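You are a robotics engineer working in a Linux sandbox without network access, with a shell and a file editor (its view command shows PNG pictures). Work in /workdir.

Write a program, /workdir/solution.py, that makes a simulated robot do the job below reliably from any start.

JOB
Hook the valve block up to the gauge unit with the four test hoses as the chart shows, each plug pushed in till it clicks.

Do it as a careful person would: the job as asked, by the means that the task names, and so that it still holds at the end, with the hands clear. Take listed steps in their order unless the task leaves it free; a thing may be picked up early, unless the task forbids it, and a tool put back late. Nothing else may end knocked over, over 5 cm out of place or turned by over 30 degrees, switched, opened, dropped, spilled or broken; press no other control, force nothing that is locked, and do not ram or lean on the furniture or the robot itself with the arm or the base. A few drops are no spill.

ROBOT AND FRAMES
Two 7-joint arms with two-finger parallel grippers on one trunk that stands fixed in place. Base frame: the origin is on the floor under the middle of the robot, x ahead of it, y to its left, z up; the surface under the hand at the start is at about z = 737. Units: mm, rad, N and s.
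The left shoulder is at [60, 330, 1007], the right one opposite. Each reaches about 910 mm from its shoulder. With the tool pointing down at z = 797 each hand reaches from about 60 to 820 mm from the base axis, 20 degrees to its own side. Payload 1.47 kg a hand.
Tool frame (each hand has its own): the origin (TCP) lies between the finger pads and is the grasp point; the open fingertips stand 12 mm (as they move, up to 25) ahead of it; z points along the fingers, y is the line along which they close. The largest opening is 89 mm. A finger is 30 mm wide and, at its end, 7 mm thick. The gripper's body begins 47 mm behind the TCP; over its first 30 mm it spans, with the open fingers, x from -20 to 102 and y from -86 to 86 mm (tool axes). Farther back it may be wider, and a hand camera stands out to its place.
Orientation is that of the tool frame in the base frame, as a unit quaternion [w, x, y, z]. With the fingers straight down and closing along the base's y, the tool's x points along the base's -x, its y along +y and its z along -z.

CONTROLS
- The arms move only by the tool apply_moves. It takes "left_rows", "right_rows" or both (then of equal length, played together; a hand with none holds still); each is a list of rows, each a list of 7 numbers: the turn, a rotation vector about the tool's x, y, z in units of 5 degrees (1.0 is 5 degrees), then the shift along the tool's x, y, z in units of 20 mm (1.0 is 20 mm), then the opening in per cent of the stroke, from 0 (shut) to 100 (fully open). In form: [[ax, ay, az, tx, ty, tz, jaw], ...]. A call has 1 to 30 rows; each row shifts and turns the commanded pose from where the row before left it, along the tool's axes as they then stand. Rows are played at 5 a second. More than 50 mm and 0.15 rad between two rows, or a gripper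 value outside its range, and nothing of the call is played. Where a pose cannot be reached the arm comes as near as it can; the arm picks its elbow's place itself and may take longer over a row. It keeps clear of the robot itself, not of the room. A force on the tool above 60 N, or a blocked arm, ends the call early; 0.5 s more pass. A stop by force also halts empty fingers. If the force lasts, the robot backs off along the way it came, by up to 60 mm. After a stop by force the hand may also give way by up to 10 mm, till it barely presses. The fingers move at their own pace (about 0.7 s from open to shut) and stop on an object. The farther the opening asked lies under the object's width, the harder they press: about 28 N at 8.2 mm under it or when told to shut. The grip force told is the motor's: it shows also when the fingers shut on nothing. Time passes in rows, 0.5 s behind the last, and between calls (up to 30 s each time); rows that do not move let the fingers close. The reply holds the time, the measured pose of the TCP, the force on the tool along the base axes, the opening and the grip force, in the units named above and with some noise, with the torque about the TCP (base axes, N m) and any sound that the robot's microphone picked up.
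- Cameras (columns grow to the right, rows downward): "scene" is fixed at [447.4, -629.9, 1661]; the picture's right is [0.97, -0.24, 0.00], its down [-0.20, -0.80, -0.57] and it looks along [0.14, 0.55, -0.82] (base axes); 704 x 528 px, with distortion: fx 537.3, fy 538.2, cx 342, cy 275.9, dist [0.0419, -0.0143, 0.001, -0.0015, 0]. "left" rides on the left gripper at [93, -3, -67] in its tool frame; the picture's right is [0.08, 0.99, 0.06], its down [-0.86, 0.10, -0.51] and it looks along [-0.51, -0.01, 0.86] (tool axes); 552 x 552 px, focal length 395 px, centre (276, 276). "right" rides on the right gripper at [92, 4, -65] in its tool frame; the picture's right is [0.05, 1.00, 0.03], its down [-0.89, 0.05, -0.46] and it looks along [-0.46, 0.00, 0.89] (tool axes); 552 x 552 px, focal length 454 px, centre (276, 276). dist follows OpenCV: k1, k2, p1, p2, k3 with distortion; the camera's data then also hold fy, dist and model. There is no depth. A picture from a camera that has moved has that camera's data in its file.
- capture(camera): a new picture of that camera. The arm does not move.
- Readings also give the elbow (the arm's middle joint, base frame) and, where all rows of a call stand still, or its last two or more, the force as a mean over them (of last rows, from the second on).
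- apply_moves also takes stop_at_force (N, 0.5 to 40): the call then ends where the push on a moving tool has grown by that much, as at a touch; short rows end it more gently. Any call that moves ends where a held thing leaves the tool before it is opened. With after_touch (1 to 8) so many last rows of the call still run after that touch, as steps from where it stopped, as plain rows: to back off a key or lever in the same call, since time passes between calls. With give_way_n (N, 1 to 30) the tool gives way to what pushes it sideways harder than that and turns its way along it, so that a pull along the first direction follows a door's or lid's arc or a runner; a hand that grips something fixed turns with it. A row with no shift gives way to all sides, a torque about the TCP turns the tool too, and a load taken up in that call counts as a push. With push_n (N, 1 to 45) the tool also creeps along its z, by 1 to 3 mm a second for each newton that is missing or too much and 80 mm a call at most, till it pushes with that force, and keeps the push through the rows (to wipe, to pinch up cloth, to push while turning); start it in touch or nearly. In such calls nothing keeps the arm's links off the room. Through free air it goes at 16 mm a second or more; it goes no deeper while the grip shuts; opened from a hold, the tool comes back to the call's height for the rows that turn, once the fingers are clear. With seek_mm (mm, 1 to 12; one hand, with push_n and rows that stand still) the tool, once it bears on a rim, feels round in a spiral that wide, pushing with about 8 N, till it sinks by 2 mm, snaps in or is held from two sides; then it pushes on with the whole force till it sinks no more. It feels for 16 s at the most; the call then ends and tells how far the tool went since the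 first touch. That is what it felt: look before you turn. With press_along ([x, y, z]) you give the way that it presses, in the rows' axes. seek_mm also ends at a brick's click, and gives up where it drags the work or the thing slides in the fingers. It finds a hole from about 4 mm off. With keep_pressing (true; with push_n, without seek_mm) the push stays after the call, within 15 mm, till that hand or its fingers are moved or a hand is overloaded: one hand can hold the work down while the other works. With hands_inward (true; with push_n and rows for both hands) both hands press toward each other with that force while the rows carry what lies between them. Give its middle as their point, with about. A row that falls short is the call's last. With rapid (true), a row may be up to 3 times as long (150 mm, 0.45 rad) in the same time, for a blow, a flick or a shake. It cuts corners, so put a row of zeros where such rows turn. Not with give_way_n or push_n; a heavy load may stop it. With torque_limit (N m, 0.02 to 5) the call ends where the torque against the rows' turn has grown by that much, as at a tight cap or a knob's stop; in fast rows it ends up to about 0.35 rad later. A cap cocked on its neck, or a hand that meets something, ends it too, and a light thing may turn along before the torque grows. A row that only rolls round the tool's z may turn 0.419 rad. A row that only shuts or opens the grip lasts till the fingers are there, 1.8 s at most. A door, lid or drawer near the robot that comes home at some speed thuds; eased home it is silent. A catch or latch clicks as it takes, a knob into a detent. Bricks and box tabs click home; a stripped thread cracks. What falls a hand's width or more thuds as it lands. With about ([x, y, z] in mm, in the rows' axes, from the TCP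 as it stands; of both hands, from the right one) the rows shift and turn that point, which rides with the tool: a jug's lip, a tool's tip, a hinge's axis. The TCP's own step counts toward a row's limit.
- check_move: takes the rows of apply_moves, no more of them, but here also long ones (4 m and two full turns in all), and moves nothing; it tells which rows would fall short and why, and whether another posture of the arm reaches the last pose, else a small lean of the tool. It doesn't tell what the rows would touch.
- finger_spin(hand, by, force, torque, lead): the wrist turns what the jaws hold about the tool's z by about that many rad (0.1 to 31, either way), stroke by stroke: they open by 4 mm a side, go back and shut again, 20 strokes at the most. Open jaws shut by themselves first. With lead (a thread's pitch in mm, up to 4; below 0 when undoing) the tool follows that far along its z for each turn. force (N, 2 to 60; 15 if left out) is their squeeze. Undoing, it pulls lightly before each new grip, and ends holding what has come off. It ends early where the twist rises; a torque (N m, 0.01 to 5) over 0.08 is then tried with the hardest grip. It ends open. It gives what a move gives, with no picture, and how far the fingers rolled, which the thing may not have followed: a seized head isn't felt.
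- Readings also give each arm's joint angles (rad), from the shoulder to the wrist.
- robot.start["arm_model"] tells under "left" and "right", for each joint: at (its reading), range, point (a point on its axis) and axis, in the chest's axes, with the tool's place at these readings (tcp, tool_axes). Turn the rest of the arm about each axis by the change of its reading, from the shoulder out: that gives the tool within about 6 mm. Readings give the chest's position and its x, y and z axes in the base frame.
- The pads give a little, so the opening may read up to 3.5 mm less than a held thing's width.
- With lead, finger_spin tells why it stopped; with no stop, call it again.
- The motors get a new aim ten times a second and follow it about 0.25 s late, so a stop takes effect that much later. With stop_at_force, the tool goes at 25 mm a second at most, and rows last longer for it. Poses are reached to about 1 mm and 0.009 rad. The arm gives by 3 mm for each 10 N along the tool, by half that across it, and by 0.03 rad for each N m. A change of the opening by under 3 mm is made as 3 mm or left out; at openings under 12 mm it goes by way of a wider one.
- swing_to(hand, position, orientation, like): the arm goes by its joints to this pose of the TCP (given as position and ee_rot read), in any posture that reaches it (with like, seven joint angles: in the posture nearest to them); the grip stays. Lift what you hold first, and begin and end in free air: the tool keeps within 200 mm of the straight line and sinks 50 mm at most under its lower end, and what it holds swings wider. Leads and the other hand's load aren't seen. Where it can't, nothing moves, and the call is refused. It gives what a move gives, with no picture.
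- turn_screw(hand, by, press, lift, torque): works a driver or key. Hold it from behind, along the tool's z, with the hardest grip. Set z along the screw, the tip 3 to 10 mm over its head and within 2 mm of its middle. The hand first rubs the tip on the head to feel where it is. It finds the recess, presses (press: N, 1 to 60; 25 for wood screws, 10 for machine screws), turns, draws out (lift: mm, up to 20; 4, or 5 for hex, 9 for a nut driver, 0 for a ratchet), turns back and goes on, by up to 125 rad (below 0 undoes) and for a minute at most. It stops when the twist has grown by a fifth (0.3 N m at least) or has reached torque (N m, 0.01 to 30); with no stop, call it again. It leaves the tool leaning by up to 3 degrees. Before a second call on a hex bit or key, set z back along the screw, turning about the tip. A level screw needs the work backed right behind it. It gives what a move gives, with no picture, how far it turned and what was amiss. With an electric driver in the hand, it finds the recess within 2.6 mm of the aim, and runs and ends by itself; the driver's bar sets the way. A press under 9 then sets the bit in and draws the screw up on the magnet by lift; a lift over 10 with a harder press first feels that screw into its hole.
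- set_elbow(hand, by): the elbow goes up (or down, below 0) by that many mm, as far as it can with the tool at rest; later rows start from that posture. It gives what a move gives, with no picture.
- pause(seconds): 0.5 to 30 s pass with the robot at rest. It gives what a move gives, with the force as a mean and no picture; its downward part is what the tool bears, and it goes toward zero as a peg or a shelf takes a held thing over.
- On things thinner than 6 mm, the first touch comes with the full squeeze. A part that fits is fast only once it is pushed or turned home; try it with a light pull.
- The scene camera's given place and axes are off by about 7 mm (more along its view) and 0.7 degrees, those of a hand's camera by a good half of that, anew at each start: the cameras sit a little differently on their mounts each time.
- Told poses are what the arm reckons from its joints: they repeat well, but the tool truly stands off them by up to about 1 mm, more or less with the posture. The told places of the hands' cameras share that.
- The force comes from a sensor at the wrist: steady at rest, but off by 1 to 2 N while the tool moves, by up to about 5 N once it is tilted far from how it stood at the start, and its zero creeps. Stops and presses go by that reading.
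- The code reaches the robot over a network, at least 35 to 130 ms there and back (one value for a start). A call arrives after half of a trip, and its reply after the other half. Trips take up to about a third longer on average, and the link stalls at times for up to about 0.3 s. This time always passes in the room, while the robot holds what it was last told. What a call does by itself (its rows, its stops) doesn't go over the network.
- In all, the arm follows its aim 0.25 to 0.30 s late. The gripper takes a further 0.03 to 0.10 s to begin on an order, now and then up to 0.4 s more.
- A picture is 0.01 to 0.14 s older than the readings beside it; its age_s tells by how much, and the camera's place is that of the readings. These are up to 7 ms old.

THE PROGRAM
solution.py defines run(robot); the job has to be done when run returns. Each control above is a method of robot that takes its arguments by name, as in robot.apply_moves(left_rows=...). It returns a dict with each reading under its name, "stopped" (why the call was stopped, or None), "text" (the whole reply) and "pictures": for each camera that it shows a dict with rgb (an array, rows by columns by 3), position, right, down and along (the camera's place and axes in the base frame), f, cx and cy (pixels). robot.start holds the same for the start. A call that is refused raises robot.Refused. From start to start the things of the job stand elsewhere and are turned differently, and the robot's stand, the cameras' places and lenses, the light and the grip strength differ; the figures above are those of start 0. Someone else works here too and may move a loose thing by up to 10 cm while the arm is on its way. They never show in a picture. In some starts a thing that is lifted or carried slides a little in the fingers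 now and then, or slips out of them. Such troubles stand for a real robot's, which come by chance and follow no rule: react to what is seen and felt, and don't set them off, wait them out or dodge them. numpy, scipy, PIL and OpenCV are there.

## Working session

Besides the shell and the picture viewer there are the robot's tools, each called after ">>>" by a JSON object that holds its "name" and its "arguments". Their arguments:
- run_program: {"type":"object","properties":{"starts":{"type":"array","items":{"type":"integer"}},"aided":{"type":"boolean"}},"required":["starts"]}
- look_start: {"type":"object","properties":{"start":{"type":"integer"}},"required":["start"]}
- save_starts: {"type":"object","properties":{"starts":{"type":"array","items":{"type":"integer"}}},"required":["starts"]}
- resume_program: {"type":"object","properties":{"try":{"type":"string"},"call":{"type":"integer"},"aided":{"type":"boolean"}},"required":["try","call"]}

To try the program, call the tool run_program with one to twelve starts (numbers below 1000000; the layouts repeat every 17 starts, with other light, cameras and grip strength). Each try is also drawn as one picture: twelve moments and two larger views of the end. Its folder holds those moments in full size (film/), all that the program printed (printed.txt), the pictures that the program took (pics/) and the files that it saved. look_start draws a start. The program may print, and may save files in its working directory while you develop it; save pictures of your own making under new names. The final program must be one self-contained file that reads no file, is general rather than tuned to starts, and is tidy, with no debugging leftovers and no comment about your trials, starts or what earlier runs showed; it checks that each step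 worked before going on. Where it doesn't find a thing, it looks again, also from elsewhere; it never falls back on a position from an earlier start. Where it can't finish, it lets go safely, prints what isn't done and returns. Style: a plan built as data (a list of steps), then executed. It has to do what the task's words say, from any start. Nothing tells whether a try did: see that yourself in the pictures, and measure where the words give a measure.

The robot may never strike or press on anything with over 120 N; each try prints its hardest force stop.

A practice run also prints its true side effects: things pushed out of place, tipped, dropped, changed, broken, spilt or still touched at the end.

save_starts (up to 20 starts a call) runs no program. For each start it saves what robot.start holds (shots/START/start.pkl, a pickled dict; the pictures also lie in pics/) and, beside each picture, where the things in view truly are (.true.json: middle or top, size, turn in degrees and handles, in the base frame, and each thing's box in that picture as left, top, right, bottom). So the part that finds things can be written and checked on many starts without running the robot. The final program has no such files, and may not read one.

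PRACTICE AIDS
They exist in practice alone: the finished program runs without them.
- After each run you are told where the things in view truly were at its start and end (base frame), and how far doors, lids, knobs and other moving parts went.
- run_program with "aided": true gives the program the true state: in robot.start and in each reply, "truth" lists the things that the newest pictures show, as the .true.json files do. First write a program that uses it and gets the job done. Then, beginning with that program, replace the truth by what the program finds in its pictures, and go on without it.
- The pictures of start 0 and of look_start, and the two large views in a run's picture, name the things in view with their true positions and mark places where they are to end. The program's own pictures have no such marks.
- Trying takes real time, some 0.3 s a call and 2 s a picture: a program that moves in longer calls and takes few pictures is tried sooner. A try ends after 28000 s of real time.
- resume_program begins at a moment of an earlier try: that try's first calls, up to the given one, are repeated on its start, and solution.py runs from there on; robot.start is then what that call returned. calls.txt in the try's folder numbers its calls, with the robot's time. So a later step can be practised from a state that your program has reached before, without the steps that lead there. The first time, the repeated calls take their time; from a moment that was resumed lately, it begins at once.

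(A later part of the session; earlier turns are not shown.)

```bash
cd /workdir && python3 -c "
import pickle,json,numpy as np,cv2
for i in range(20):
    for c in ['scene','left','right']:
        for t in json.load(open(f'shots/{i}/pics/000_{c}.true.json'))['things']:
            if 'hose' not in t['name']: print(i,c,t)
from scipy.spatial.transform import Rotation as R
for i in range(20):
    s=pickle.load(open(f'shots/{i}/start.pkl','rb'))
    o=''
    for h in ['left','right']:
        q=s[h+'_ee_rot'];M=R.from_quat(q[1:]+q[:1]).as_matrix();p=s['pictures'][h]
        o+=f\"{np.round(M.T@(p['position']-s[h+'_position']))} {np.round(M.T@p['along'],2)} {np.round(M.T@p['right'],2)} {p['rgb'].shape[:2]} {'dist' in p} | \"
    print(i,o)
a=pickle.load(open('shots/1/start.pkl','rb'))['pictures']['scene']['rgb'][0:270,380:680,::-1]
b=pickle.load(open('shots/7/start.pkl','rb'))['pictures']['scene']['rgb'][0:270,50:350,::-1]
cv2.imwrite('v/a.png',cv2.resize(np.hstack([a,b]),None,fx=2.5,fy=2.5,interpolation=cv2.INTER_CUBIC))
"
```

```text
1 scene {'name': 'gauge unit', 'centre': [717.0, -285.0, 820.0], 'size': [315.0, 95.0, 150.0], 'yaw': -93.0, 'tilt': 0, 'foot_top_z': [745.0, 896.0], 'box': [191, 111, 323, 296]}
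1 left {'name': 'gauge unit', 'centre': [717.0, -285.0, 820.0], 'size': [315.0, 95.0, 150.0], 'yaw': -93.0, 'tilt': 0, 'foot_top_z': [745.0, 896.0], 'box': [0, 301, 148, 443]}
1 right {'name': 'gauge unit', 'centre': [717.0, -285.0, 820.0], 'size': [315.0, 95.0, 150.0], 'yaw': -93.0, 'tilt': 0, 'foot_top_z': [745.0, 896.0], 'box': [117, 345, 412, 505]}
3 scene {'name': 'gauge unit', 'centre': [748.0, -208.0, 810.0], 'size': [313.0, 94.0, 149.0], 'yaw': -79.0, 'tilt': 0, 'foot_top_z': [735.0, 884.0], 'box': [213, 204, 291, 325]}
3 left {'name': 'gauge unit', 'centre': [748.0, -208.0, 810.0], 'size': [313.0, 94.0, 149.0], 'yaw': -79.0, 'tilt': 0, 'foot_top_z': [735.0, 884.0], 'box': [0, 345, 173, 491]}
3 right {'name': 'gauge unit', 'centre': [748.0, -208.0, 810.0], 'size': [313.0, 94.0, 149.0], 'yaw': -79.0, 'tilt': 0, 'foot_top_z': [735.0, 884.0], 'box': [114, 362, 421, 552]}
6 scene {'name': 'gauge unit', 'centre': [771.0, -79.0, 810.0], 'size': [281.0, 84.0, 134.0], 'yaw': -87.0, 'tilt': 0, 'foot_top_z': [743.0, 877.0], 'box': [209, 113, 319, 254]}
6 scene {'name': 'bag sealer time dial', 'centre': [637.0, -515.0, 936.0], 'handles': [[632.0, -515.0, 936.0]], 'moves': 'turns', 'axis': [1.0, 0.05, 0.0], 'pivot': [649.0, -514.0, 936.0], 'now': 120.0, 'shut_open': [0.0, 120.0], 'box': [407, 30, 420, 41]}
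6 left {'name': 'gauge unit', 'centre': [771.0, -79.0, 810.0], 'size': [281.0, 84.0, 134.0], 'yaw': -87.0, 'tilt': 0, 'foot_top_z': [743.0, 877.0], 'box': [43, 428, 180, 552]}
6 left {'name': 'bag sealer time dial', 'centre': [637.0, -515.0, 936.0], 'handles': [[632.0, -515.0, 936.0]], 'moves': 'turns', 'axis': [1.0, 0.05, 0.0], 'pivot': [649.0, -514.0, 936.0], 'now': 120.0, 'shut_open': [0.0, 120.0]}
6 right {'name': 'gauge unit', 'centre': [771.0, -79.0, 810.0], 'size': [281.0, 84.0, 134.0], 'yaw': -87.0, 'tilt': 0, 'foot_top_z': [743.0, 877.0], 'box': [129, 398, 426, 552]}
6 right {'name': 'bag sealer time dial', 'centre': [637.0, -515.0, 936.0], 'handles': [[632.0, -515.0, 936.0]], 'moves': 'turns', 'axis': [1.0, 0.05, 0.0], 'pivot': [649.0, -514.0, 936.0], 'now': 120.0, 'shut_open': [0.0, 120.0]}
9 scene {'name': 'gauge unit', 'centre': [755.0, -219.0, 815.0], 'size': [321.0, 96.0, 153.0], 'yaw': -90.0, 'tilt': 0, 'foot_top_z': [738.0, 891.0], 'box': [384, 238, 506, 384]}
9 left {'name': 'gauge unit', 'centre': [755.0, -219.0, 815.0], 'size': [321.0, 96.0, 153.0], 'yaw': -90.0, 'tilt': 0, 'foot_top_z': [738.0, 891.0], 'box': [0, 323, 132, 458]}
9 right {'name': 'gauge unit', 'centre': [755.0, -219.0, 815.0], 'size': [321.0, 96.0, 153.0], 'yaw': -90.0, 'tilt': 0, 'foot_top_z': [738.0, 891.0], 'box': [98, 385, 400, 552]}
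13 scene {'name': 'gauge unit', 'centre': [740.0, -172.0, 809.0], 'size': [282.0, 84.0, 134.0], 'yaw': -89.0, 'tilt': 0, 'foot_top_z': [742.0, 876.0], 'box': [245, 142, 343, 278]}
13 left {'name': 'gauge unit', 'centre': [740.0, -172.0, 809.0], 'size': [282.0, 84.0, 134.0], 'yaw': -89.0, 'tilt': 0, 'foot_top_z': [742.0, 876.0], 'box': [0, 362, 118, 445]}
13 right {'name': 'gauge unit', 'centre': [740.0, -172.0, 809.0], 'size': [282.0, 84.0, 134.0], 'yaw': -89.0, 'tilt': 0, 'foot_top_z': [742.0, 876.0], 'box': [204, 393, 498, 548]}
14 scene {'name': 'bag sealer time dial', 'centre': [616.0, -589.0, 925.0], 'handles': [[612.0, -589.0, 925.0]], 'moves': 'turns', 'axis': [1.0, -0.03, 0.0], 'pivot': [629.0, -589.0, 925.0], 'now': 60.0, 'shut_open': [0.0, 120.0], 'box': [512, 530, 533, 542]}
14 left {'name': 'bag sealer time dial', 'centre': [616.0, -589.0, 925.0], 'handles': [[612.0, -589.0, 925.0]], 'moves': 'turns', 'axis': [1.0, -0.03, 0.0], 'pivot': [629.0, -589.0, 925.0], 'now': 60.0, 'shut_open': [0.0, 120.0]}
14 right {'name': 'bag sealer time dial', 'centre': [616.0, -589.0, 925.0], 'handles': [[612.0, -589.0, 925.0]], 'moves': 'turns', 'axis': [1.0, -0.03, 0.0], 'pivot': [629.0, -589.0, 925.0], 'now': 60.0, 'shut_open': [0.0, 120.0]}
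19 scene {'name': 'gauge unit', 'centre': [762.0, -137.0, 814.0], 'size': [286.0, 86.0, 136.0], 'yaw': -77.0, 'tilt': 0, 'foot_top_z': [746.0, 882.0], 'box': [188, 142, 307, 298]}
19 left {'name': 'gauge unit', 'centre': [762.0, -137.0, 814.0], 'size': [286.0, 86.0, 136.0], 'yaw': -77.0, 'tilt': 0, 'foot_top_z': [746.0, 882.0], 'box': [0, 351, 194, 495]}
19 right {'name': 'gauge unit', 'centre': [762.0, -137.0, 814.0], 'size': [286.0, 86.0, 136.0], 'yaw': -77.0, 'tilt': 0, 'foot_top_z': [746.0, 882.0], 'box': [127, 325, 410, 509]}
0 [ 93.  -4. -68.] [-0.51 -0.01  0.86] [0.08 0.99 0.06] (552, 552) False | [ 92.   4. -66.] [-0.46 -0.    0.89] [0.05 1.   0.03] (552, 552) False | 
1 [ 91.   3. -65.] [-0.55 -0.06  0.84] [0.01 1.   0.08] (552, 552) False | [ 86.  -2. -63.] [-0.55  0.03  0.84] [-0.05  1.   -0.06] (552, 552) False | 
2 [ 87.  -1. -65.] [-0.5   0.02  0.87] [ 0.01  1.   -0.02] (552, 552) False | [ 95.   3. -68.] [-0.52  0.02  0.85] [0.05 1.   0.01] (552, 552) False | 
3 [ 86.   5. -65.] [-0.53 -0.03  0.85] [0.05 1.   0.07] (552, 552) False | [ 88.  -2. -66.] [-0.46  0.05  0.89] [-0.06  0.99 -0.09] (552, 552) False | 
4 [ 91.  -4. -64.] [-0.45  0.04  0.89] [-0.04  1.   -0.06] (552, 552) False | [ 94.   4. -69.] [-0.48  0.05  0.88] [ 0.05  1.   -0.04] (552, 552) False | 
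5 [ 86.   3. -65.] [-0.46 -0.05  0.89] [-0.11  0.99 -0.01] (552, 552) False | [ 89.  -2. -66.] [-0.5  -0.03  0.86] [-0.02  1.    0.03] (552, 552) False | 
6 [ 89.   2. -65.] [-0.47  0.04  0.88] [ 0.04  1.   -0.02] (552, 552) False | [ 87.  -3. -69.] [-0.49  0.06  0.87] [ 0.12  0.99 -0.  ] (552, 552) False | 
7 [ 89.   3. -66.] [-0.44 -0.06  0.9 ] [0.01 1.   0.07] (552, 552) False | [ 92.   3. -63.] [-0.49  0.02  0.87] [0.08 1.   0.02] (552, 552) False | 
8 [ 92.   1. -62.] [-0.55  0.    0.84] [-0.01  1.   -0.01] (552, 552) False | [ 87.  -5. -68.] [-0.53 -0.03  0.85] [-0.09  1.   -0.02] (552, 552) False | 
9 [ 89.   4. -65.] [-0.52 -0.07  0.85] [0.02 1.   0.09] (552, 552) False | [ 93.  -3. -67.] [-0.49 -0.01  0.87] [-0.02  1.    0.  ] (552, 552) False | 
10 [ 95.   4. -67.] [-0.51 -0.06  0.86] [-0.12  0.99 -0.01] (552, 552) False | [ 90.  -6. -64.] [-0.52  0.03  0.85] [0.07 1.   0.01] (552, 552) False | 
11 [ 88.  -7. -68.] [-0.5  -0.07  0.86] [-0.03  1.    0.06] (552, 552) False | [ 94.  -5. -66.] [-0.55  0.06  0.83] [ 0.05  1.   -0.04] (552, 552) False | 
12 [ 91.  -5. -67.] [-0.48 -0.06  0.87] [0.01 1.   0.08] (552, 552) False | [ 90.   3. -68.] [-0.53  0.02  0.85] [-0.    1.   -0.03] (552, 552) False | 
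13 [ 90.  -4. -68.] [-0.52 -0.02  0.85] [0.02 1.   0.04] (552, 552) False | [ 94.   3. -67.] [-0.44  0.04  0.9 ] [ 0.03  1.   -0.03] (552, 552) False | 
14 [ 88.   0. -63.] [-0.58  0.05  0.81] [-0.    1.   -0.07] (552, 552) False | [ 92.   1. -65.] [-0.59  0.03  0.81] [ 0.01  1.   -0.03] (552, 552) False | 
15 [ 89.  -0. -67.] [-0.51 -0.06  0.86] [0.   1.   0.08] (552, 552) False | [ 90.   5. -63.] [-0.52 -0.01  0.85] [0.07 1.   0.05] (552, 552) False | 
16 [ 83.  -6. -63.] [-0.48 -0.04  0.88] [0.01 1.   0.05] (552, 552) False | [ 95.   4. -68.] [-0.55  0.03  0.83] [0.1  0.99 0.03] (552, 552) False | 
17 [ 88.   4. -66.] [-0.47 -0.05  0.88] [0.03 1.   0.08] (552, 552) False | [ 86.  -2. -65.] [-0.5  -0.02  0.87] [-0.05  1.   -0.  ] (552, 552) False | 
18 [ 92.   1. -64.] [-0.49  0.05  0.87] [-0.04  1.   -0.08] (552, 552) False | [ 94.   5. -66.] [-0.58 -0.02  0.81] [0.01 1.   0.03] (552, 552) False | 
19 [ 85.   2. -66.] [-0.57 -0.03  0.82] [-0.08  1.   -0.02] (552, 552) False | [ 90.   6. -68.] [-0.57  0.03  0.82] [-0.03  1.   -0.05] (552, 552) False | 
```

View /workdir/v/a.png

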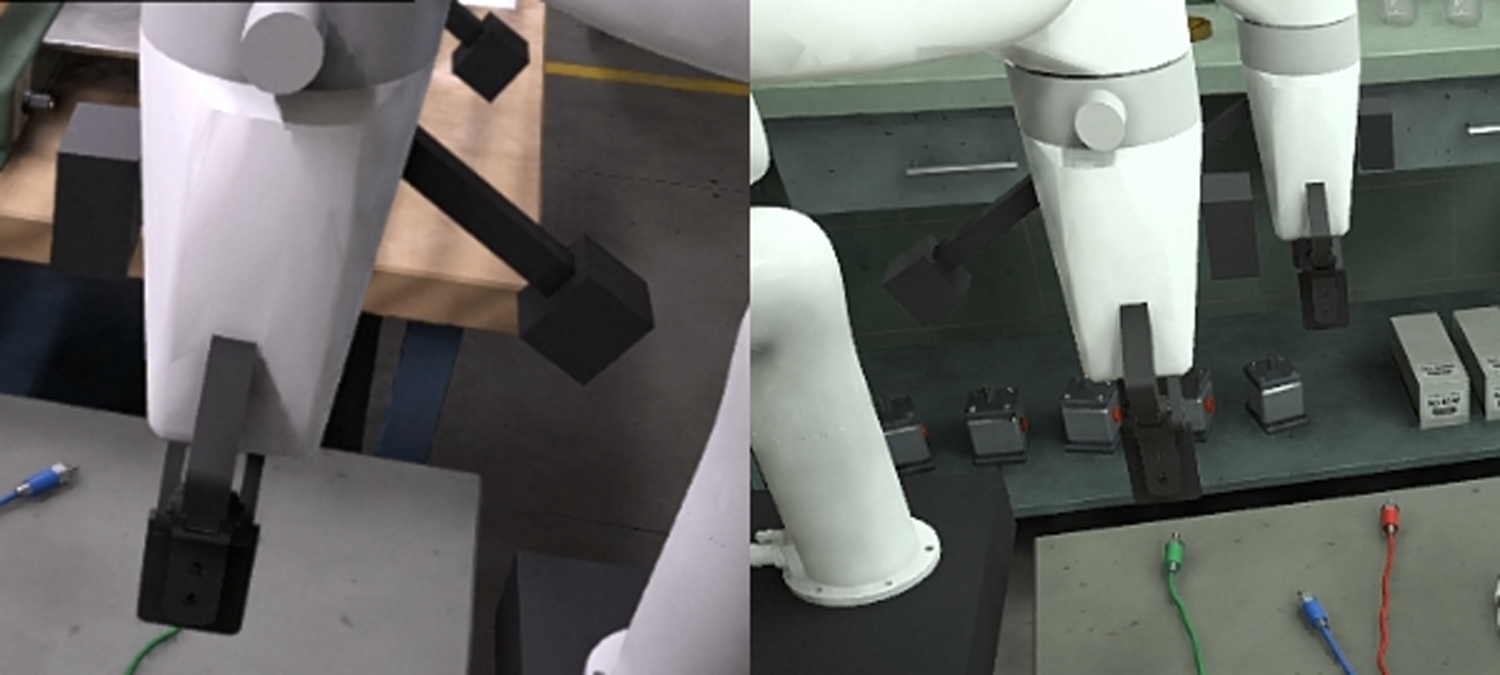

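```bash
cd /workdir && cat > base_exp.py <<'EOF'
import numpy as np, pickle
from scipy.spatial.transform import Rotation as Rot

def quat_to_mat(q): return Rot.from_quat([q[1],q[2],q[3],q[0]]).as_matrix()
def mat_to_quat(R):
    x,y,z,w=Rot.from_matrix(R).as_quat(); return [float(w),float(x),float(y),float(z)]
def tool_rot(yaw,pitch,roll=0):
    """yaw: heading of tool -x; pitch: lean of the fingers toward the heading."""
    D=np.diag([-1.,1,-1])
    return Rot.from_euler('z',yaw,degrees=True).as_matrix()@Rot.from_euler('x',roll,degrees=True).as_matrix()@Rot.from_euler('y',-pitch,degrees=True).as_matrix()@D
class Bot:
    def __init__(s,robot):
        s.r=robot; s.last=robot.start; s.jaw={'left':100,'right':100}; s.log=[]
    def pose(s,h): return np.array(s.last[h+'_position'],float),quat_to_mat(s.last[h+'_ee_rot'])
    def move(s,h,p,R=None,jaw=None,step=40,extra=0,**kw):
        p0,R0=s.pose(h)
        if R is None: R=R0
        if jaw is not None: s.jaw[h]=jaw
        p=np.array(p,float)
        rv=Rot.from_matrix(R0.T@R).as_rotvec()
        n=int(max(1,np.ceil(np.linalg.norm(p-p0)/step),np.ceil(np.linalg.norm(rv)/0.13)))
        rows=[];Rc=R0
        for i in range(n):
            rows.append([float(v) for v in [*np.degrees(rv/n)/5,*(Rc.T@(p-p0)/n/20),s.jaw[h]]])
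            Rc=Rc@Rot.from_rotvec(rv/n).as_matrix()
        rows+=[[0,0,0,0,0,0,s.jaw[h]]]*extra
        for i in range(0,len(rows),30):
            s.last=s.r.apply_moves(**{h+'_rows':rows[i:i+30]},**kw)
            if s.last['stopped']: print('STOP',s.last['stopped']);break
        p1,R1=s.pose(h)
        print(h,'t',s.last['time_s'],'err',np.round(p1-p,1),np.round(np.degrees(Rot.from_matrix(R1@R.T).as_rotvec()),2),'F',s.last[h+'_force'],'w',s.last[h+'_width'],'q',s.last[h+'_joint angles'],list(s.last.get('pictures',{})))
        return s.last
    def snap(s,c,tag=''):
        r=s.r.capture(camera=c); s.log.append((tag,c,r))
        pickle.dump(s.log,open('log.pkl','wb'))
        return r['pictures'][c]
EOF
cat base_exp.py > solution.py; cat >> solution.py <<'EOF'
def run(robot):
    b=Bot(robot)
    r=b.move('left',[500,100,950],tool_rot(0,30)); print(r['text']); print(r.keys())
    b.snap('left','far'); print(b.log[-1][2]['text'],b.log[-1][2].keys())
    b.move('right',[500,-200,950],tool_rot(0,30)); b.snap('right','far')
    b.move('left',[650,90,810],tool_rot(0,30)); b.snap('left','near')
    b.move('right',[660,-160,810],tool_rot(0,30)); b.snap('right','near')
    b.snap('scene')
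    b.move('right',[450,-250,950],tool_rot(0,0))
    b.move('left',[560,0,1000],tool_rot(0,50)); b.snap('left','chart')
    b.move('left',[503,132,850],tool_rot(75,20)); b.snap('left','plug')
    b.move('left',[503,132,785],tool_rot(75,20),jaw=50); b.snap('left','plug')
    b.snap('scene')
    print(robot.check_move(left_rows=[[0,0,36,0,0,-5,50]])['text'])
EOF
```

```text
(no output)
```

>>> {"name": "run_program", "arguments": {"starts": [0], "aided": true}}

```text
start 0: the program ran to its end; ended at 18 s after 18 calls; force stops 0; side effects: none; picture: runs/002_start0/film.png
truly, at the start (base frame, mm): red gauge hose middle [629.0, -187.0, 740.0]; red hose plug middle [569.0, 45.0, 744.0], turned 141.0 degrees; red hose plug middle [659.0, -443.0, 744.0], turned 119.0 degrees; green gauge hose middle [453.0, -129.0, 741.0]; green hose plug middle [503.0, 132.0, 744.0], turned 75.0 degrees; green hose plug middle [438.0, -384.0, 744.0], turned 48.0 degrees; white gauge hose middle [681.0, -119.0, 740.0]; white hose plug middle [622.0, 146.0, 744.0], turned 120.0 degrees; white hose plug middle [697.0, -389.0, 744.0], turned 69.0 degrees; blue gauge hose middle [436.0, -49.0, 740.0]; blue hose plug middle [384.0, 204.0, 744.0], turned 70.0 degrees; blue hose plug middle [525.0, -286.0, 744.0], turned 138.0 degrees
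truly, at the end (base frame, mm): red gauge hose middle [629.0, -187.0, 740.0]; red hose plug middle [569.0, 45.0, 744.0], turned 141.0 degrees; red hose plug middle [659.0, -443.0, 744.0], turned 119.0 degrees; green gauge hose middle [453.0, -129.0, 741.0]; green hose plug middle [503.0, 132.0, 744.0], turned 75.0 degrees; green hose plug middle [438.0, -384.0, 744.0], turned 48.0 degrees; white gauge hose middle [681.0, -119.0, 740.0]; white hose plug middle [622.0, 146.0, 744.0], turned 120.0 degrees; white hose plug middle [697.0, -389.0, 744.0], turned 69.0 degrees; blue gauge hose middle [436.0, -49.0, 740.0]; blue hose plug middle [525.0, -286.0, 744.0], turned 138.0 degrees; gauge unit middle [760.0, -233.0, 813.0], turned -79.0 degrees
rr [ 0.6 -0.6  0.5] [0.22 0.2  0.06] F [0.3, -0.8, -0.5] w 88.7 q [0.742, -0.126, -0.202, 2.386, -0.621, 0.503, -2.114] []
time_s: 1.9
left_position: [500.6, 99.4, 950.5]
left_ee_rot: [0.257, 0.0, 0.966, 0.002]
left_force: [0.3, -0.8, -0.5]
left_ft_torque: [0.13, -0.01, 0.03]
left_width: 88.7
left_gripper_force: 0.1
left_joint angles: [0.742, -0.126, -0.202, 2.386, -0.621, 0.503, -2.114]
left_elbow: [78.0, 327.7, 1303.9]
right_position: [353.7, -167.7, 1151.0]
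right_ee_rot: [0.0, 0.0, 1.0, 0.001]
right_force: [0.1, -0.4, 0.0]
right_ft_torque: [0.05, 0.02, 0.01]
right_width: 88.7
right_gripper_force: 0.1
right_joint angles: [1.171, -0.508, -0.456, 1.925, -0.216, 1.677, -2.398]
right_elbow: [42.1, -431.9, 1286.0]
left joints allow a turn about the tool's z of: [0.873, -5.236]
chest position: [0.0, -0.0, 1007.2]
chest axes: [[1.0, 0.0, 0.0], [0.0, 1.0, 0.0], [0.0, 0.0, 1.0]]
dict_keys(['stopped', 'text', 'time_s', 'left_position', 'left_ee_rot', 'left_force', 'left_ft_torque', 'left_width', 'left_gripper_force', 'left_joint angles', 'left_elbow', 'right_position', 'right_ee_rot', 'right_force', 'right_ft_torque', 'right_width', 'right_gripper_force', 'right_joint angles', 'right_elbow', "left joints allow a turn about the tool's z of", 'chest position', 'chest axes', 'truth', 'pictures'])
taken dict_keys(['stopped', 'text', 'taken', 'truth', 'pictures'])
right t 4.1 err [ 0.2 -0.2  0. ] [-0.22  0.34 -0.06] F [0.1, -0.2, -0.5] w 88.7 q [0.946, -0.332, -0.634, 2.534, -0.784, 0.489, -2.222] []
left t 6.1 err [ 0.8 -0.4  0.8] [-0.39 -0.02  0.13] F [0.4, -0.6, -0.2] w 88.7 q [0.557, 0.555, -0.192, 1.953, -0.565, 0.185, -2.187] []
right t 8.2 err [ 0.7 -0.3  0.6] [ 0.03 -0.13 -0.11] F [0.4, -0.2, 0.6] w 88.7 q [0.628, 0.541, -0.349, 2.059, -0.073, 0.075, -2.698] []
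right t 10.7 err [ 0.  -0.5  0.6] [ 0.   -0.23  0.  ] F [0.4, -0.5, 0.4] w 88.7 q [0.569, -0.236, -0.347, 2.325, -0.094, 1.038, -2.862] []
left t 12.7 err [-1.  -0.5  0.2] [-0.06 -0.31 -0.15] F [0.1, -0.4, -0.6] w 88.7 q [1.236, 0.101, -0.576, 2.101, -1.157, 0.496, -1.532] []
left t 15.9 err [0.4 0.7 0. ] [0.08 0.3  0.12] F [0.5, -0.3, -0.3] w 88.7 q [1.082, 0.325, -0.565, 2.058, -0.206, 0.918, -1.164] []
left t 17.2 err [ 0.  -0.5  0.5] [-0.14 -0.03  0.31] F [0.5, -0.6, -0.3] w 44.4 q [1.035, 0.457, -0.517, 2.093, -0.166, 0.756, -1.15] []
left hand would fall short: row 1 (row 1: joint 7 at its end (1 is at the shoulder); short by 16.0 mm and 0.524 rad; another posture of the arm reaches the last pose)
```

```bash
cd /workdir && ls runs/002_start0 runs/002_start0/*/ && cat runs/002_start0/calls.txt | cut -c1-200 | head -8; python3 -c "
import pickle,cv2,numpy as np
L=pickle.load(open('runs/002_start0/log.pkl','rb'))
ims=[r['pictures'][c]['rgb'][::-1,::-1,::-1] for t,c,r in L if c!='scene']
ims.append(ims[-1]*0)
cv2.imwrite('v/a.png',np.vstack([np.hstack(ims[:4]),np.hstack(ims[4:8])]))
"
```

```text
runs/002_start0:
calls.txt
film
film.png
log.pkl
pics
printed.txt
solution.py

runs/002_start0/film/:
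00_0s.png
01_0s.png
02_6s.png
03_6s.png
04_8s.png
05_8s.png
06_16s.png
07_16s.png
08_18s.png
09_18s.png
10_18s.png
11_18s.png

runs/002_start0/pics/:
000_left.json
000_left.png
000_right.json
000_right.png
000_scene.json
000_scene.png
002_left.json
002_left.png
004_right.json
004_right.png
007_left.json
007_left.png
009_right.json
009_right.png
010_scene.json
010_scene.png
013_left.json
013_left.png
016_left.json
016_left.png
018_left.json
018_left.png
019_scene.json
019_scene.png
1 1.9 s apply_moves
2 2.0 s capture
3 4.1 s apply_moves
4 4.2 s capture
5 6.1 s apply_moves
6 6.3 s capture
7 8.2 s apply_moves
8 8.3 s capture
```

View /workdir/v/a.png

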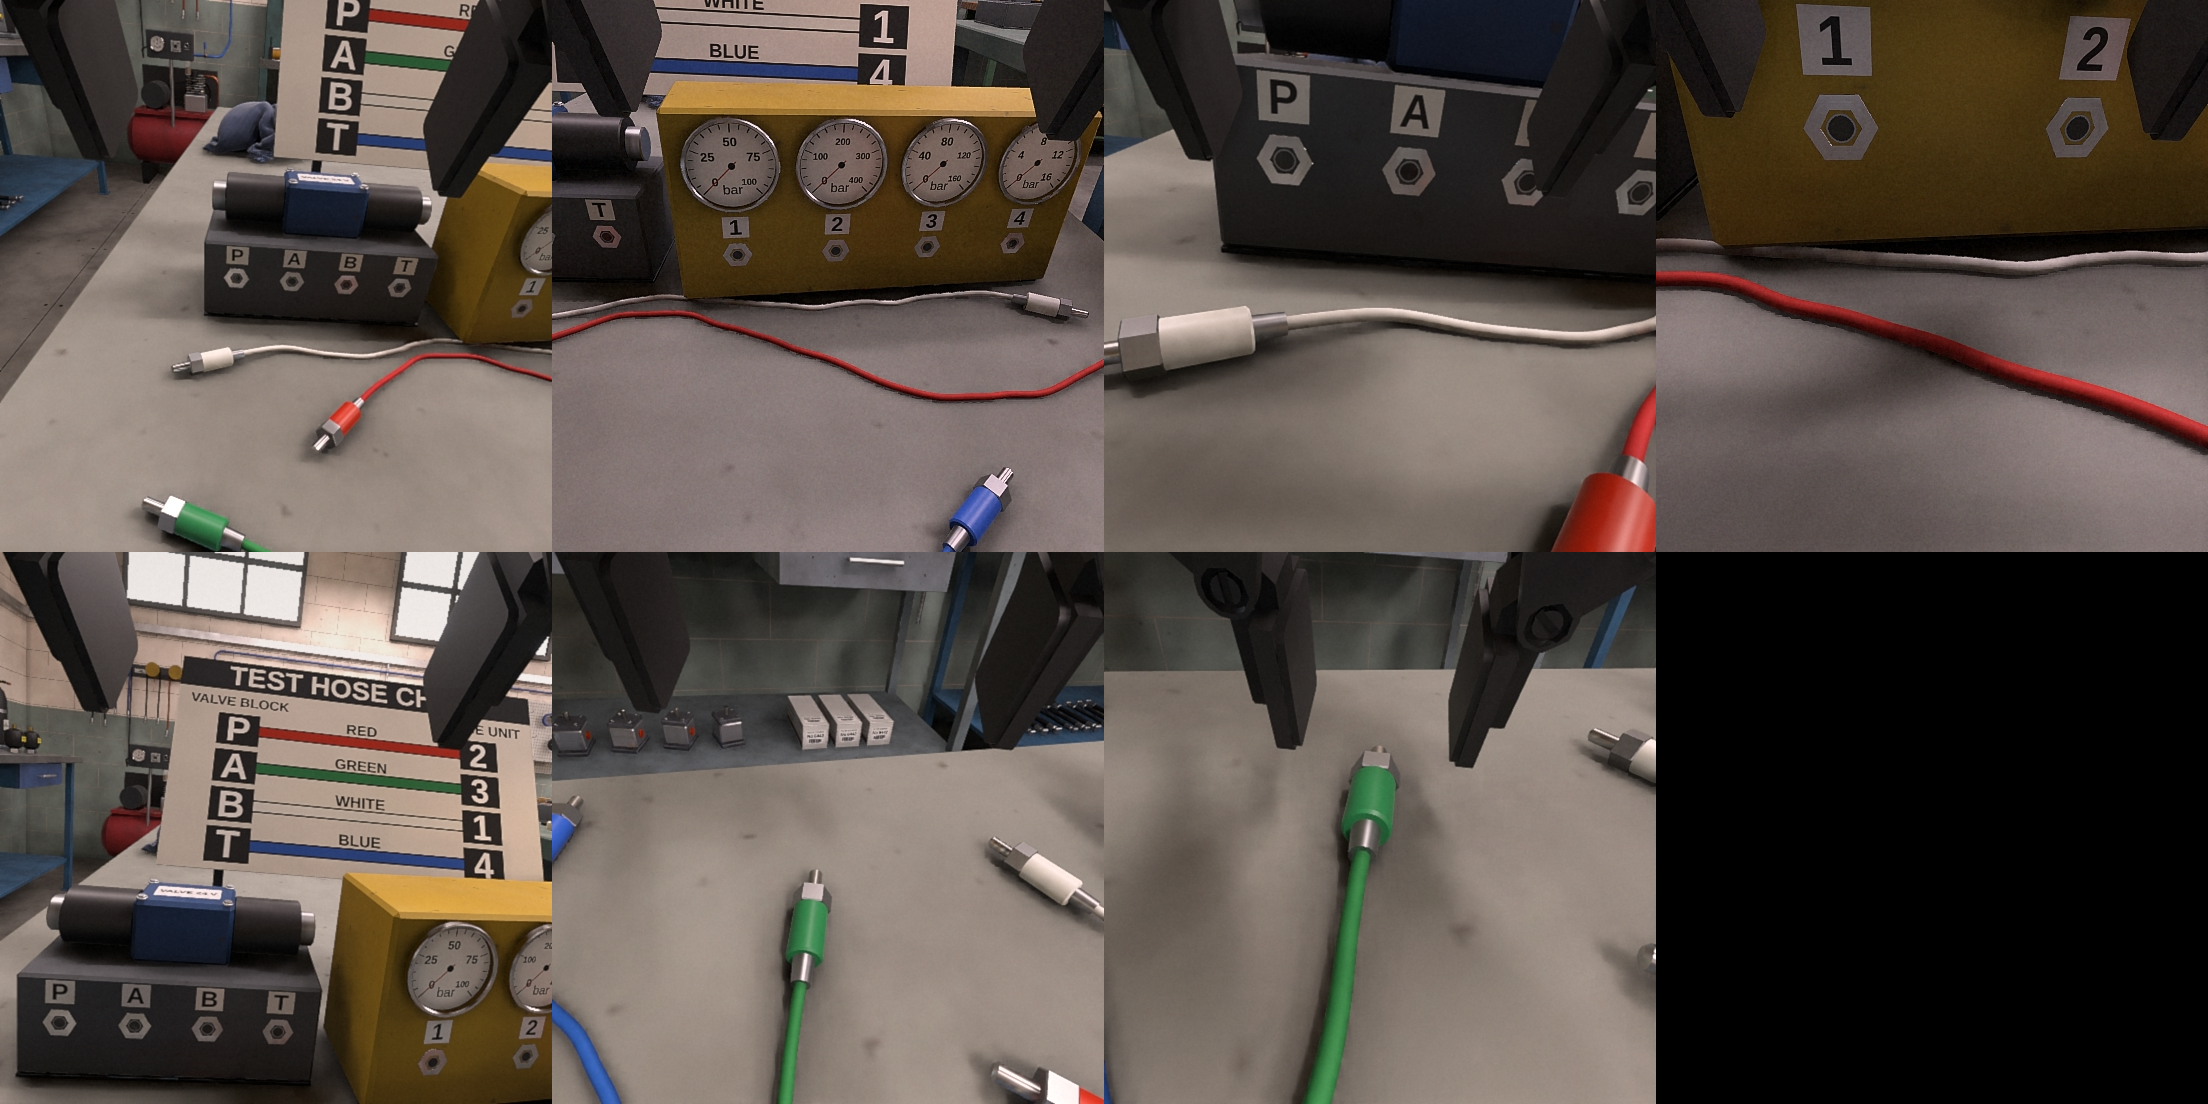

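```bash
cd /workdir && cat > dev.py <<'EOF'
import numpy as np,cv2,pickle,json
from scipy.spatial.transform import Rotation as Rot
np.set_printoptions(suppress=True,precision=2,linewidth=170)
def camR(p):
    M=np.array([p['right'],p['down'],p['along']],float).T
    u,_,v=np.linalg.svd(M); return u@v
def proj(p,X):
    c=(np.asarray(X,float)-p['position'])@camR(p)
    x=c[...,0]/c[...,2];y=c[...,1]/c[...,2]
    if 'dist' in p:
        k1,k2,p1,p2,k3=p['dist'];r=x*x+y*y;g=1+k1*r+k2*r*r+k3*r**3
        x,y=x*g+2*p1*x*y+p2*(r+2*x*x),y*g+p1*(r+2*y*y)+2*p2*x*y
    uv=np.stack([x*p['f']+p['cx'],y*p.get('fy',p['f'])+p['cy']],-1)
    uv[c[...,2]<=0]=-1e4
    return uv
def ray(p,uv):
    d=camR(p)@np.array([(uv[0]-p['cx'])/p['f'],(uv[1]-p['cy'])/p['f'],1]);return d/np.linalg.norm(d)
def tri(obs):
    A=np.zeros((3,3));b=np.zeros(3)
    for p,uv in obs:
        d=ray(p,uv);M=np.eye(3)-np.outer(d,d);A+=M;b+=M@p['position']
    return np.linalg.solve(A,b)
def rect(p,o,u,v,ur,vr,res):
    a=np.arange(ur[0],ur[1],res);b=np.arange(vr[0],vr[1],res)
    X=np.asarray(o,float)+a[None,:,None]*np.asarray(u,float)+b[:,None,None]*np.asarray(v,float)
    uv=proj(p,X).astype(np.float32)
    return cv2.remap(p['rgb'],uv[...,0],uv[...,1],cv2.INTER_CUBIC)
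def save(n,im): cv2.imwrite(f'/workdir/v/{n}.png',im[...,::-1] if im.ndim==3 else im)
def tile(ims,n):
    h=max(i.shape[0] for i in ims);w=max(i.shape[1] for i in ims)
    ims=[np.pad(i if i.ndim==3 else np.dstack([i]*3),((0,h-i.shape[0]),(0,w-i.shape[1]),(0,0))) for i in ims]
    while len(ims)%n: ims.append(ims[0]*0)
    return np.vstack([np.hstack(ims[i:i+n]) for i in range(0,len(ims),n)])
def truth(i):
    T={}
    for c in ['scene','left','right']:
        for t in json.load(open(f'/workdir/shots/{i}/pics/000_{c}.true.json'))['things']:
            T[(t['name'],tuple(t.get('centre',[])))]=t
    return list(T.values())
def shot(i): return pickle.load(open(f'/workdir/shots/{i}/start.pkl','rb'))
EOF
python3 -c "
from dev import *
L=pickle.load(open('runs/002_start0/log.pkl','rb'))
P=[r['pictures'][c] for t,c,r in L if c!='scene']
def o(k,x,y): return (P[k],(551-(x%552),551-(y%552)))
p=tri([o(0,236,278),o(2,1285,159),o(4,59,1022)]);a=tri([o(0,291,281),o(2,1409,171),o(4,135,1025)]);t=tri([o(0,400,288),o(2,1641,193),o(4,278,1031)])
print(p,a,t)
g1=tri([o(1,737,255),o(3,1841,128),o(4,433,1062)]);g2=tri([o(1,836,251),o(3,2078,128),o(4,525,1056)])
print(g1,g2)
u=(t-p);u[2]=0;u/=np.linalg.norm(u);w=np.array([np.cos(np.radians(-79)),np.sin(np.radians(-79)),0])
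ims=[rect(P[2],p,u,[0,0,-1],(-30,60),(-35,60),.2),rect(P[3],g1,w,[0,0,-1],(-45,45),(-35,60),.2)]
def pl(k,c,y):
    d=np.array([np.cos(np.radians(y)),np.sin(np.radians(y)),0]);return rect(P[k],c,d,[d[1],-d[0],0],(-45,45),(-16,16),.2)
ims.append(np.vstack([pl(2,[622,146,744.5],120),pl(5,[503,132,744.5],75),pl(5,[622,146,744.5],120)]))
im=tile(ims,3)
im[::50,::4]=[255,255,0];im[::4,::50]=[255,255,0]
save('a',im)
ims=[]
for i in [0,1,6,7,12,14,15,16]:
    s=shot(i);z=truth(i)[1]['centre'][2]-7
    ims.append(np.hstack([rect(s['pictures']['left'],[0,0,z],[0,-1,0],[-1,0,0],(-450,50),(-900,-100),2),rect(s['pictures']['right'],[0,0,z],[0,-1,0],[-1,0,0],(50,600),(-900,-100),2)]))
save('b',tile(ims,4))
"

```

```text
[695.98 126.66 781.16] [701.61  76.17 780.38] [708.62 -26.2  780.66]
[ 683.55 -128.71  785.92] [ 701.84 -203.62  784.19]
```

View /workdir/v/a.png

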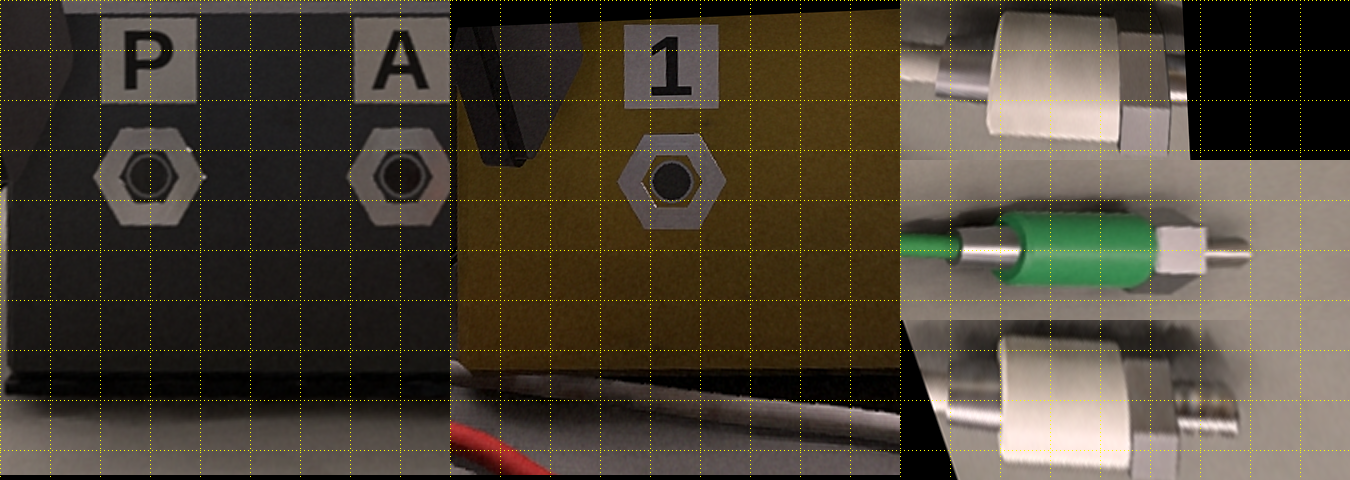

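View /workdir/v/b.png

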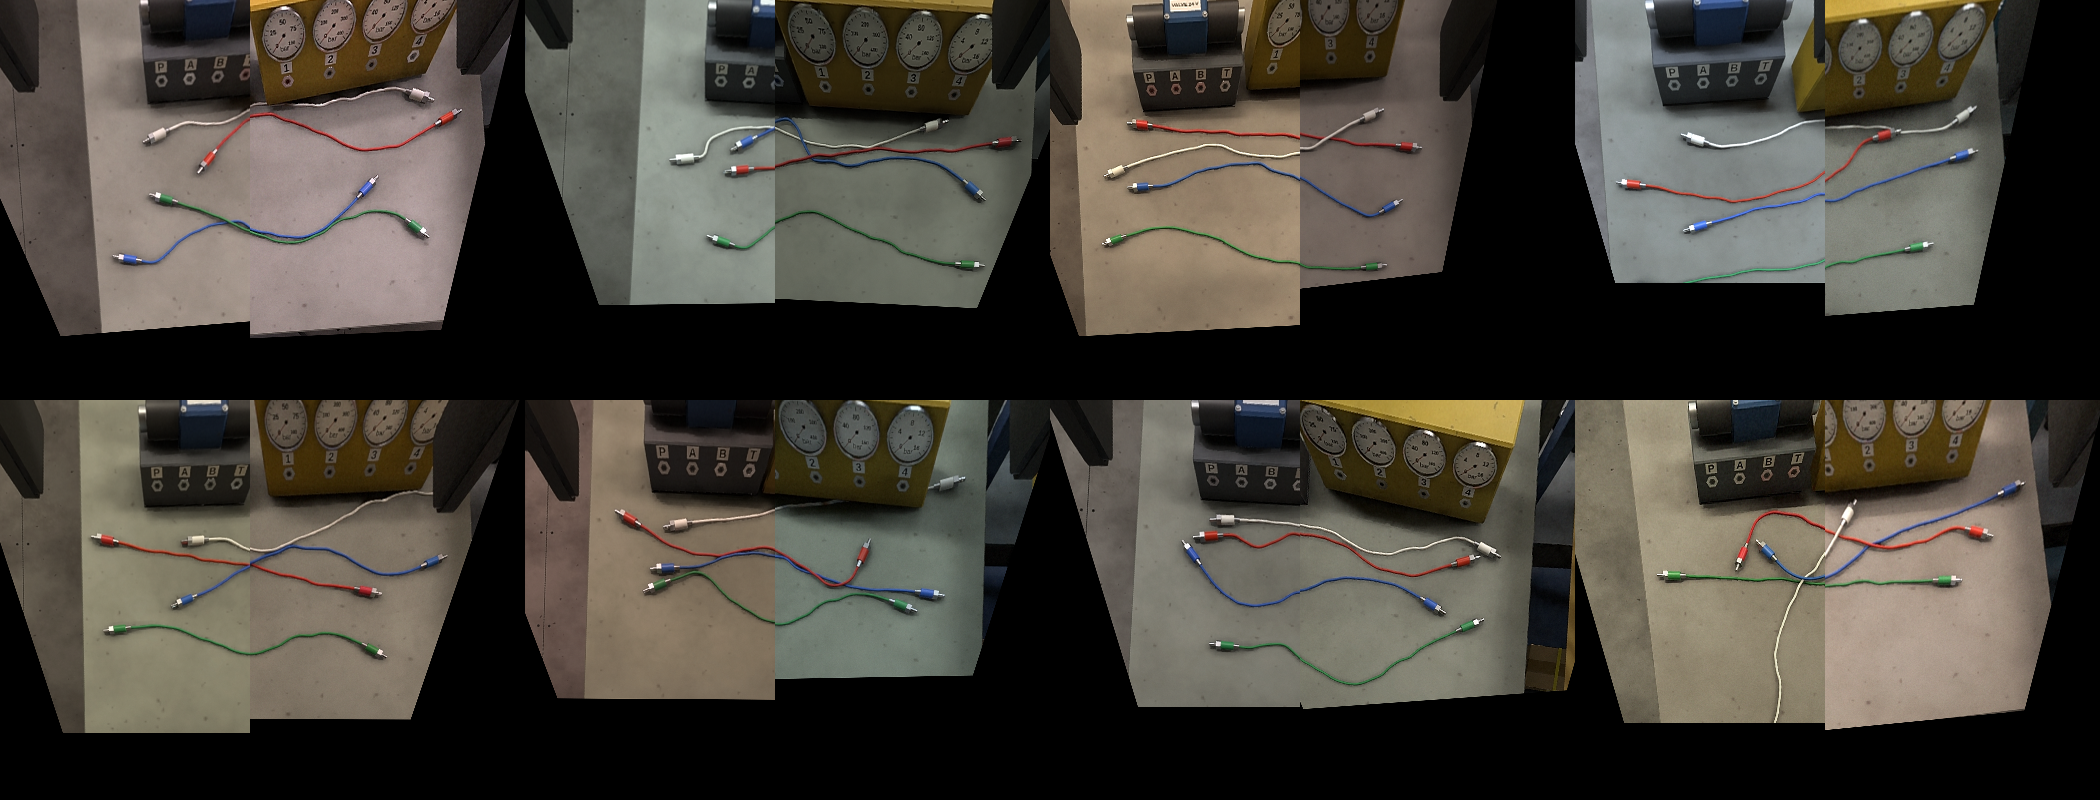

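```bash
cd /workdir && cat >> base_exp.py <<'EOF'
def hd(y): return np.array([np.cos(np.radians(y)),np.sin(np.radians(y)),0])
Z=np.array([0,0,1.])
G=np.array([3.,0,20.5])
def grasp(b,h,c,yaw,pitch=20):
    R=tool_rot(yaw,pitch); s=np.array(c,float)-12*hd(yaw); p=s-R@G
    b.move(h,p+100*Z,R,jaw=36); b.move(h,p+10*Z,R); b.snap(h,'pre')
    r=b.move(h,p-8*Z,R,step=2,stop_at_force=4); print('touch',r[h+'_position'],p,r['text'][:200])
    q=b.pose(h)[0]; b.move(h,[p[0],p[1],q[2]+1.5],R); 
    r=b.move(h,b.pose(h)[0],R,jaw=0,extra=3); print('grip',r[h+'_position'],r[h+'_width'],r[h+'_gripper_force']); b.snap(h,'grip')
    p0,R0=b.pose(h); g=R0.T@(s-p0); print('g',g)
    b.move(h,p+60*Z,R); b.snap(h,'lift')
    return g
def plugs(r,col): 
    for t in r['truth']:
        if (col in t['name'] and 'plug' in t['name']) or 'unit' in t['name']: print('   ',{k:v for k,v in t.items() if k not in('box','size')})
EOF
cat base_exp.py > solution.py; cat >> solution.py <<'EOF'
def run(robot):
    b=Bot(robot)
    for i in range(3): print(robot.apply_moves(left_rows=[[0,0,0,0,0,0,100]])['left_position'])
    g=grasp(b,'left',[622,146,744.5],120)
    b.move('left',[580,80,810],tool_rot(60,20))
    R=tool_rot(4.7,20); port=np.array([704.4,24.8,780.8])
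    b.move('left',port-hd(4.7)*(36+20)-R@g,R); b.snap('left','front'); plugs(b.log[-1][2],'white')
    b.snap('scene'); plugs(b.log[-1][2],'red')
    g=grasp(b,'right',[659,-443,744.5],-61)
    b.move('right',[600,-350,810],tool_rot(-30,20))
    R=tool_rot(11,20); port=np.array([705.5,-204.4,785])
    b.move('right',port-hd(11)*(36+20)-R@g,R); b.snap('right','front'); plugs(b.log[-1][2],'red')
    b.snap('scene')
EOF
```

```text
(no output)
```

>>> {"name": "run_program", "arguments": {"starts": [0], "aided": true}}

```text
start 0: the program ran to its end; ended at 34 s after 29 calls; force stops 0; side effects: th red hose b is still touched; picture: runs/003_start0/film.png
truly, at the start (base frame, mm): red gauge hose middle [629.0, -187.0, 740.0]; red hose plug middle [569.0, 45.0, 744.0], turned 141.0 degrees; red hose plug middle [659.0, -443.0, 744.0], turned 119.0 degrees; green gauge hose middle [453.0, -129.0, 741.0]; green hose plug middle [503.0, 132.0, 744.0], turned 75.0 degrees; green hose plug middle [438.0, -384.0, 744.0], turned 48.0 degrees; white gauge hose middle [681.0, -119.0, 740.0]; white hose plug middle [622.0, 146.0, 744.0], turned 120.0 degrees; white hose plug middle [697.0, -389.0, 744.0], turned 69.0 degrees; blue gauge hose middle [436.0, -49.0, 740.0]; blue hose plug middle [384.0, 204.0, 744.0], turned 70.0 degrees; blue hose plug middle [525.0, -286.0, 744.0], turned 138.0 degrees
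truly, at the end (base frame, mm): red gauge hose middle [610.0, -138.0, 749.0]; red hose plug middle [569.0, 46.0, 744.0], turned 141.0 degrees; red hose plug middle [664.0, -213.0, 786.0], turned -148.0 degrees; green gauge hose middle [453.0, -129.0, 741.0]; green hose plug middle [503.0, 132.0, 744.0], turned 75.0 degrees; green hose plug middle [438.0, -384.0, 744.0], turned 48.0 degrees; white gauge hose middle [682.0, -119.0, 740.0]; white hose plug middle [623.0, 147.0, 744.0], turned 117.0 degrees; white hose plug middle [697.0, -389.0, 744.0], turned 71.0 degrees; blue gauge hose middle [436.0, -49.0, 740.0]; blue hose plug middle [384.0, 204.0, 744.0], turned 70.0 degrees; blue hose plug middle [525.0, -286.0, 744.0], turned 138.0 degrees; gauge unit middle [760.0, -233.0, 813.0], turned -79.0 degrees
697.0, -389.0, 744.0], 'yaw': 71.0, 'tilt': 90, 'foot_top_z': [737.0, 752.0]}
    {'name': 'gauge unit', 'centre': [760.0, -233.0, 813.0], 'yaw': -79.0, 'tilt': 0, 'foot_top_z': [737.0, 889.0]}
    {'name': 'red hose plug', 'centre': [569.0, 45.0, 744.0], 'yaw': 141.0, 'tilt': 90, 'foot_top_z': [737.0, 752.0]}
    {'name': 'red hose plug', 'centre': [659.0, -443.0, 744.0], 'yaw': 119.0, 'tilt': 90, 'foot_top_z': [737.0, 752.0]}
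    {'name': 'gauge unit', 'centre': [760.0, -233.0, 813.0], 'yaw': -79.0, 'tilt': 0, 'foot_top_z': [737.0, 889.0]}
right t 22.2 err [-0.  -1.  -0.2] [-0.16  0.18  0.07] F [0.3, -0.1, 0.0] w 31.9 q [0.613, 0.569, -0.794, 1.866, 0.159, 0.67, -2.25] []
right t 23.5 err [0.1 0.5 0.1] [-0.11  0.   -0.06] F [0.3, -0.1, 0.2] w 31.9 q [0.534, 0.735, -0.681, 1.892, 0.271, 0.485, -2.276] []
STOP stopped in row 8 (right hand): the force on the tool changed by as much as was asked; the commanded pose now lies on the row's line, as far along as the tool got
right t 25.9 err [0.4 1.3 8.9] [-0.05  0.1  -0.07] F [0.0, -0.2, 0.3] w 31.9 q [0.52, 0.75, -0.663, 1.89, 0.272, 0.466, -2.274] []
touch [651.5, -427.5, 765.7] [ 651.14980018 -428.83786464  764.78975916] time_s: 25.9
left_position: [644.6, 19.9, 816.7]
left_ee_rot: [0.176, -0.041, 0.983, 0.006]
left_force: [0.2, -0.4, -0.4]
left_ft_torque: [0.09, 0.0, 0.0]
left_width: 0.0
left_gripper_force: 23.0
left
right t 26.8 err [-0.2 -0.4 -0.4] [ 0.36 -0.12 -0.04] F [0.4, -0.1, 0.1] w 31.9 q [0.51, 0.742, -0.656, 1.894, 0.278, 0.464, -2.285] []
right t 28.3 err [ 0.  -0.1  0. ] [-0.11  0.   -0.06] F [0.1, -0.2, 0.1] w 14.8 q [0.518, 0.745, -0.663, 1.892, 0.271, 0.466, -2.276] []
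grip [650.9, -429.3, 766.8] 14.8 27.9
g [ 3.99045206  0.46759472 22.28510035]
right t 29.5 err [-0.5  0.5 -0.2] [-0.06  0.13  0.09] F [0.2, -0.5, -0.3] w 14.8 q [0.571, 0.628, -0.733, 1.892, 0.19, 0.578, -2.25] []
right t 31.4 err [-0.2 -0.7 -0.3] [-0.   -0.27  0.23] F [0.4, -0.3, -0.3] w 14.8 q [0.621, 0.4, -0.611, 2.246, 0.119, 0.267, -2.651] []
right t 33.3 err [2.1 0.1 0.8] [ 0.18 -0.01 -0.13] F [0.2, 0.4, -0.1] w 14.8 q [0.098, 0.471, 0.089, 2.04, -0.106, 0.284, -3.065] []
    {'name': 'red hose plug', 'centre': [569.0, 46.0, 744.0], 'yaw': 141.0, 'tilt': 90, 'foot_top_z': [737.0, 752.0]}
    {'name': 'red hose plug', 'centre': [664.0, -212.0, 786.0], 'yaw': -144.0, 'tilt': 90, 'foot_top_z': [778.0, 793.0]}
    {'name': 'gauge unit', 'centre': [760.0, -233.0, 813.0], 'yaw': -79.0, 'tilt': 0, 'foot_top_z': [737.0, 889.0]}
```

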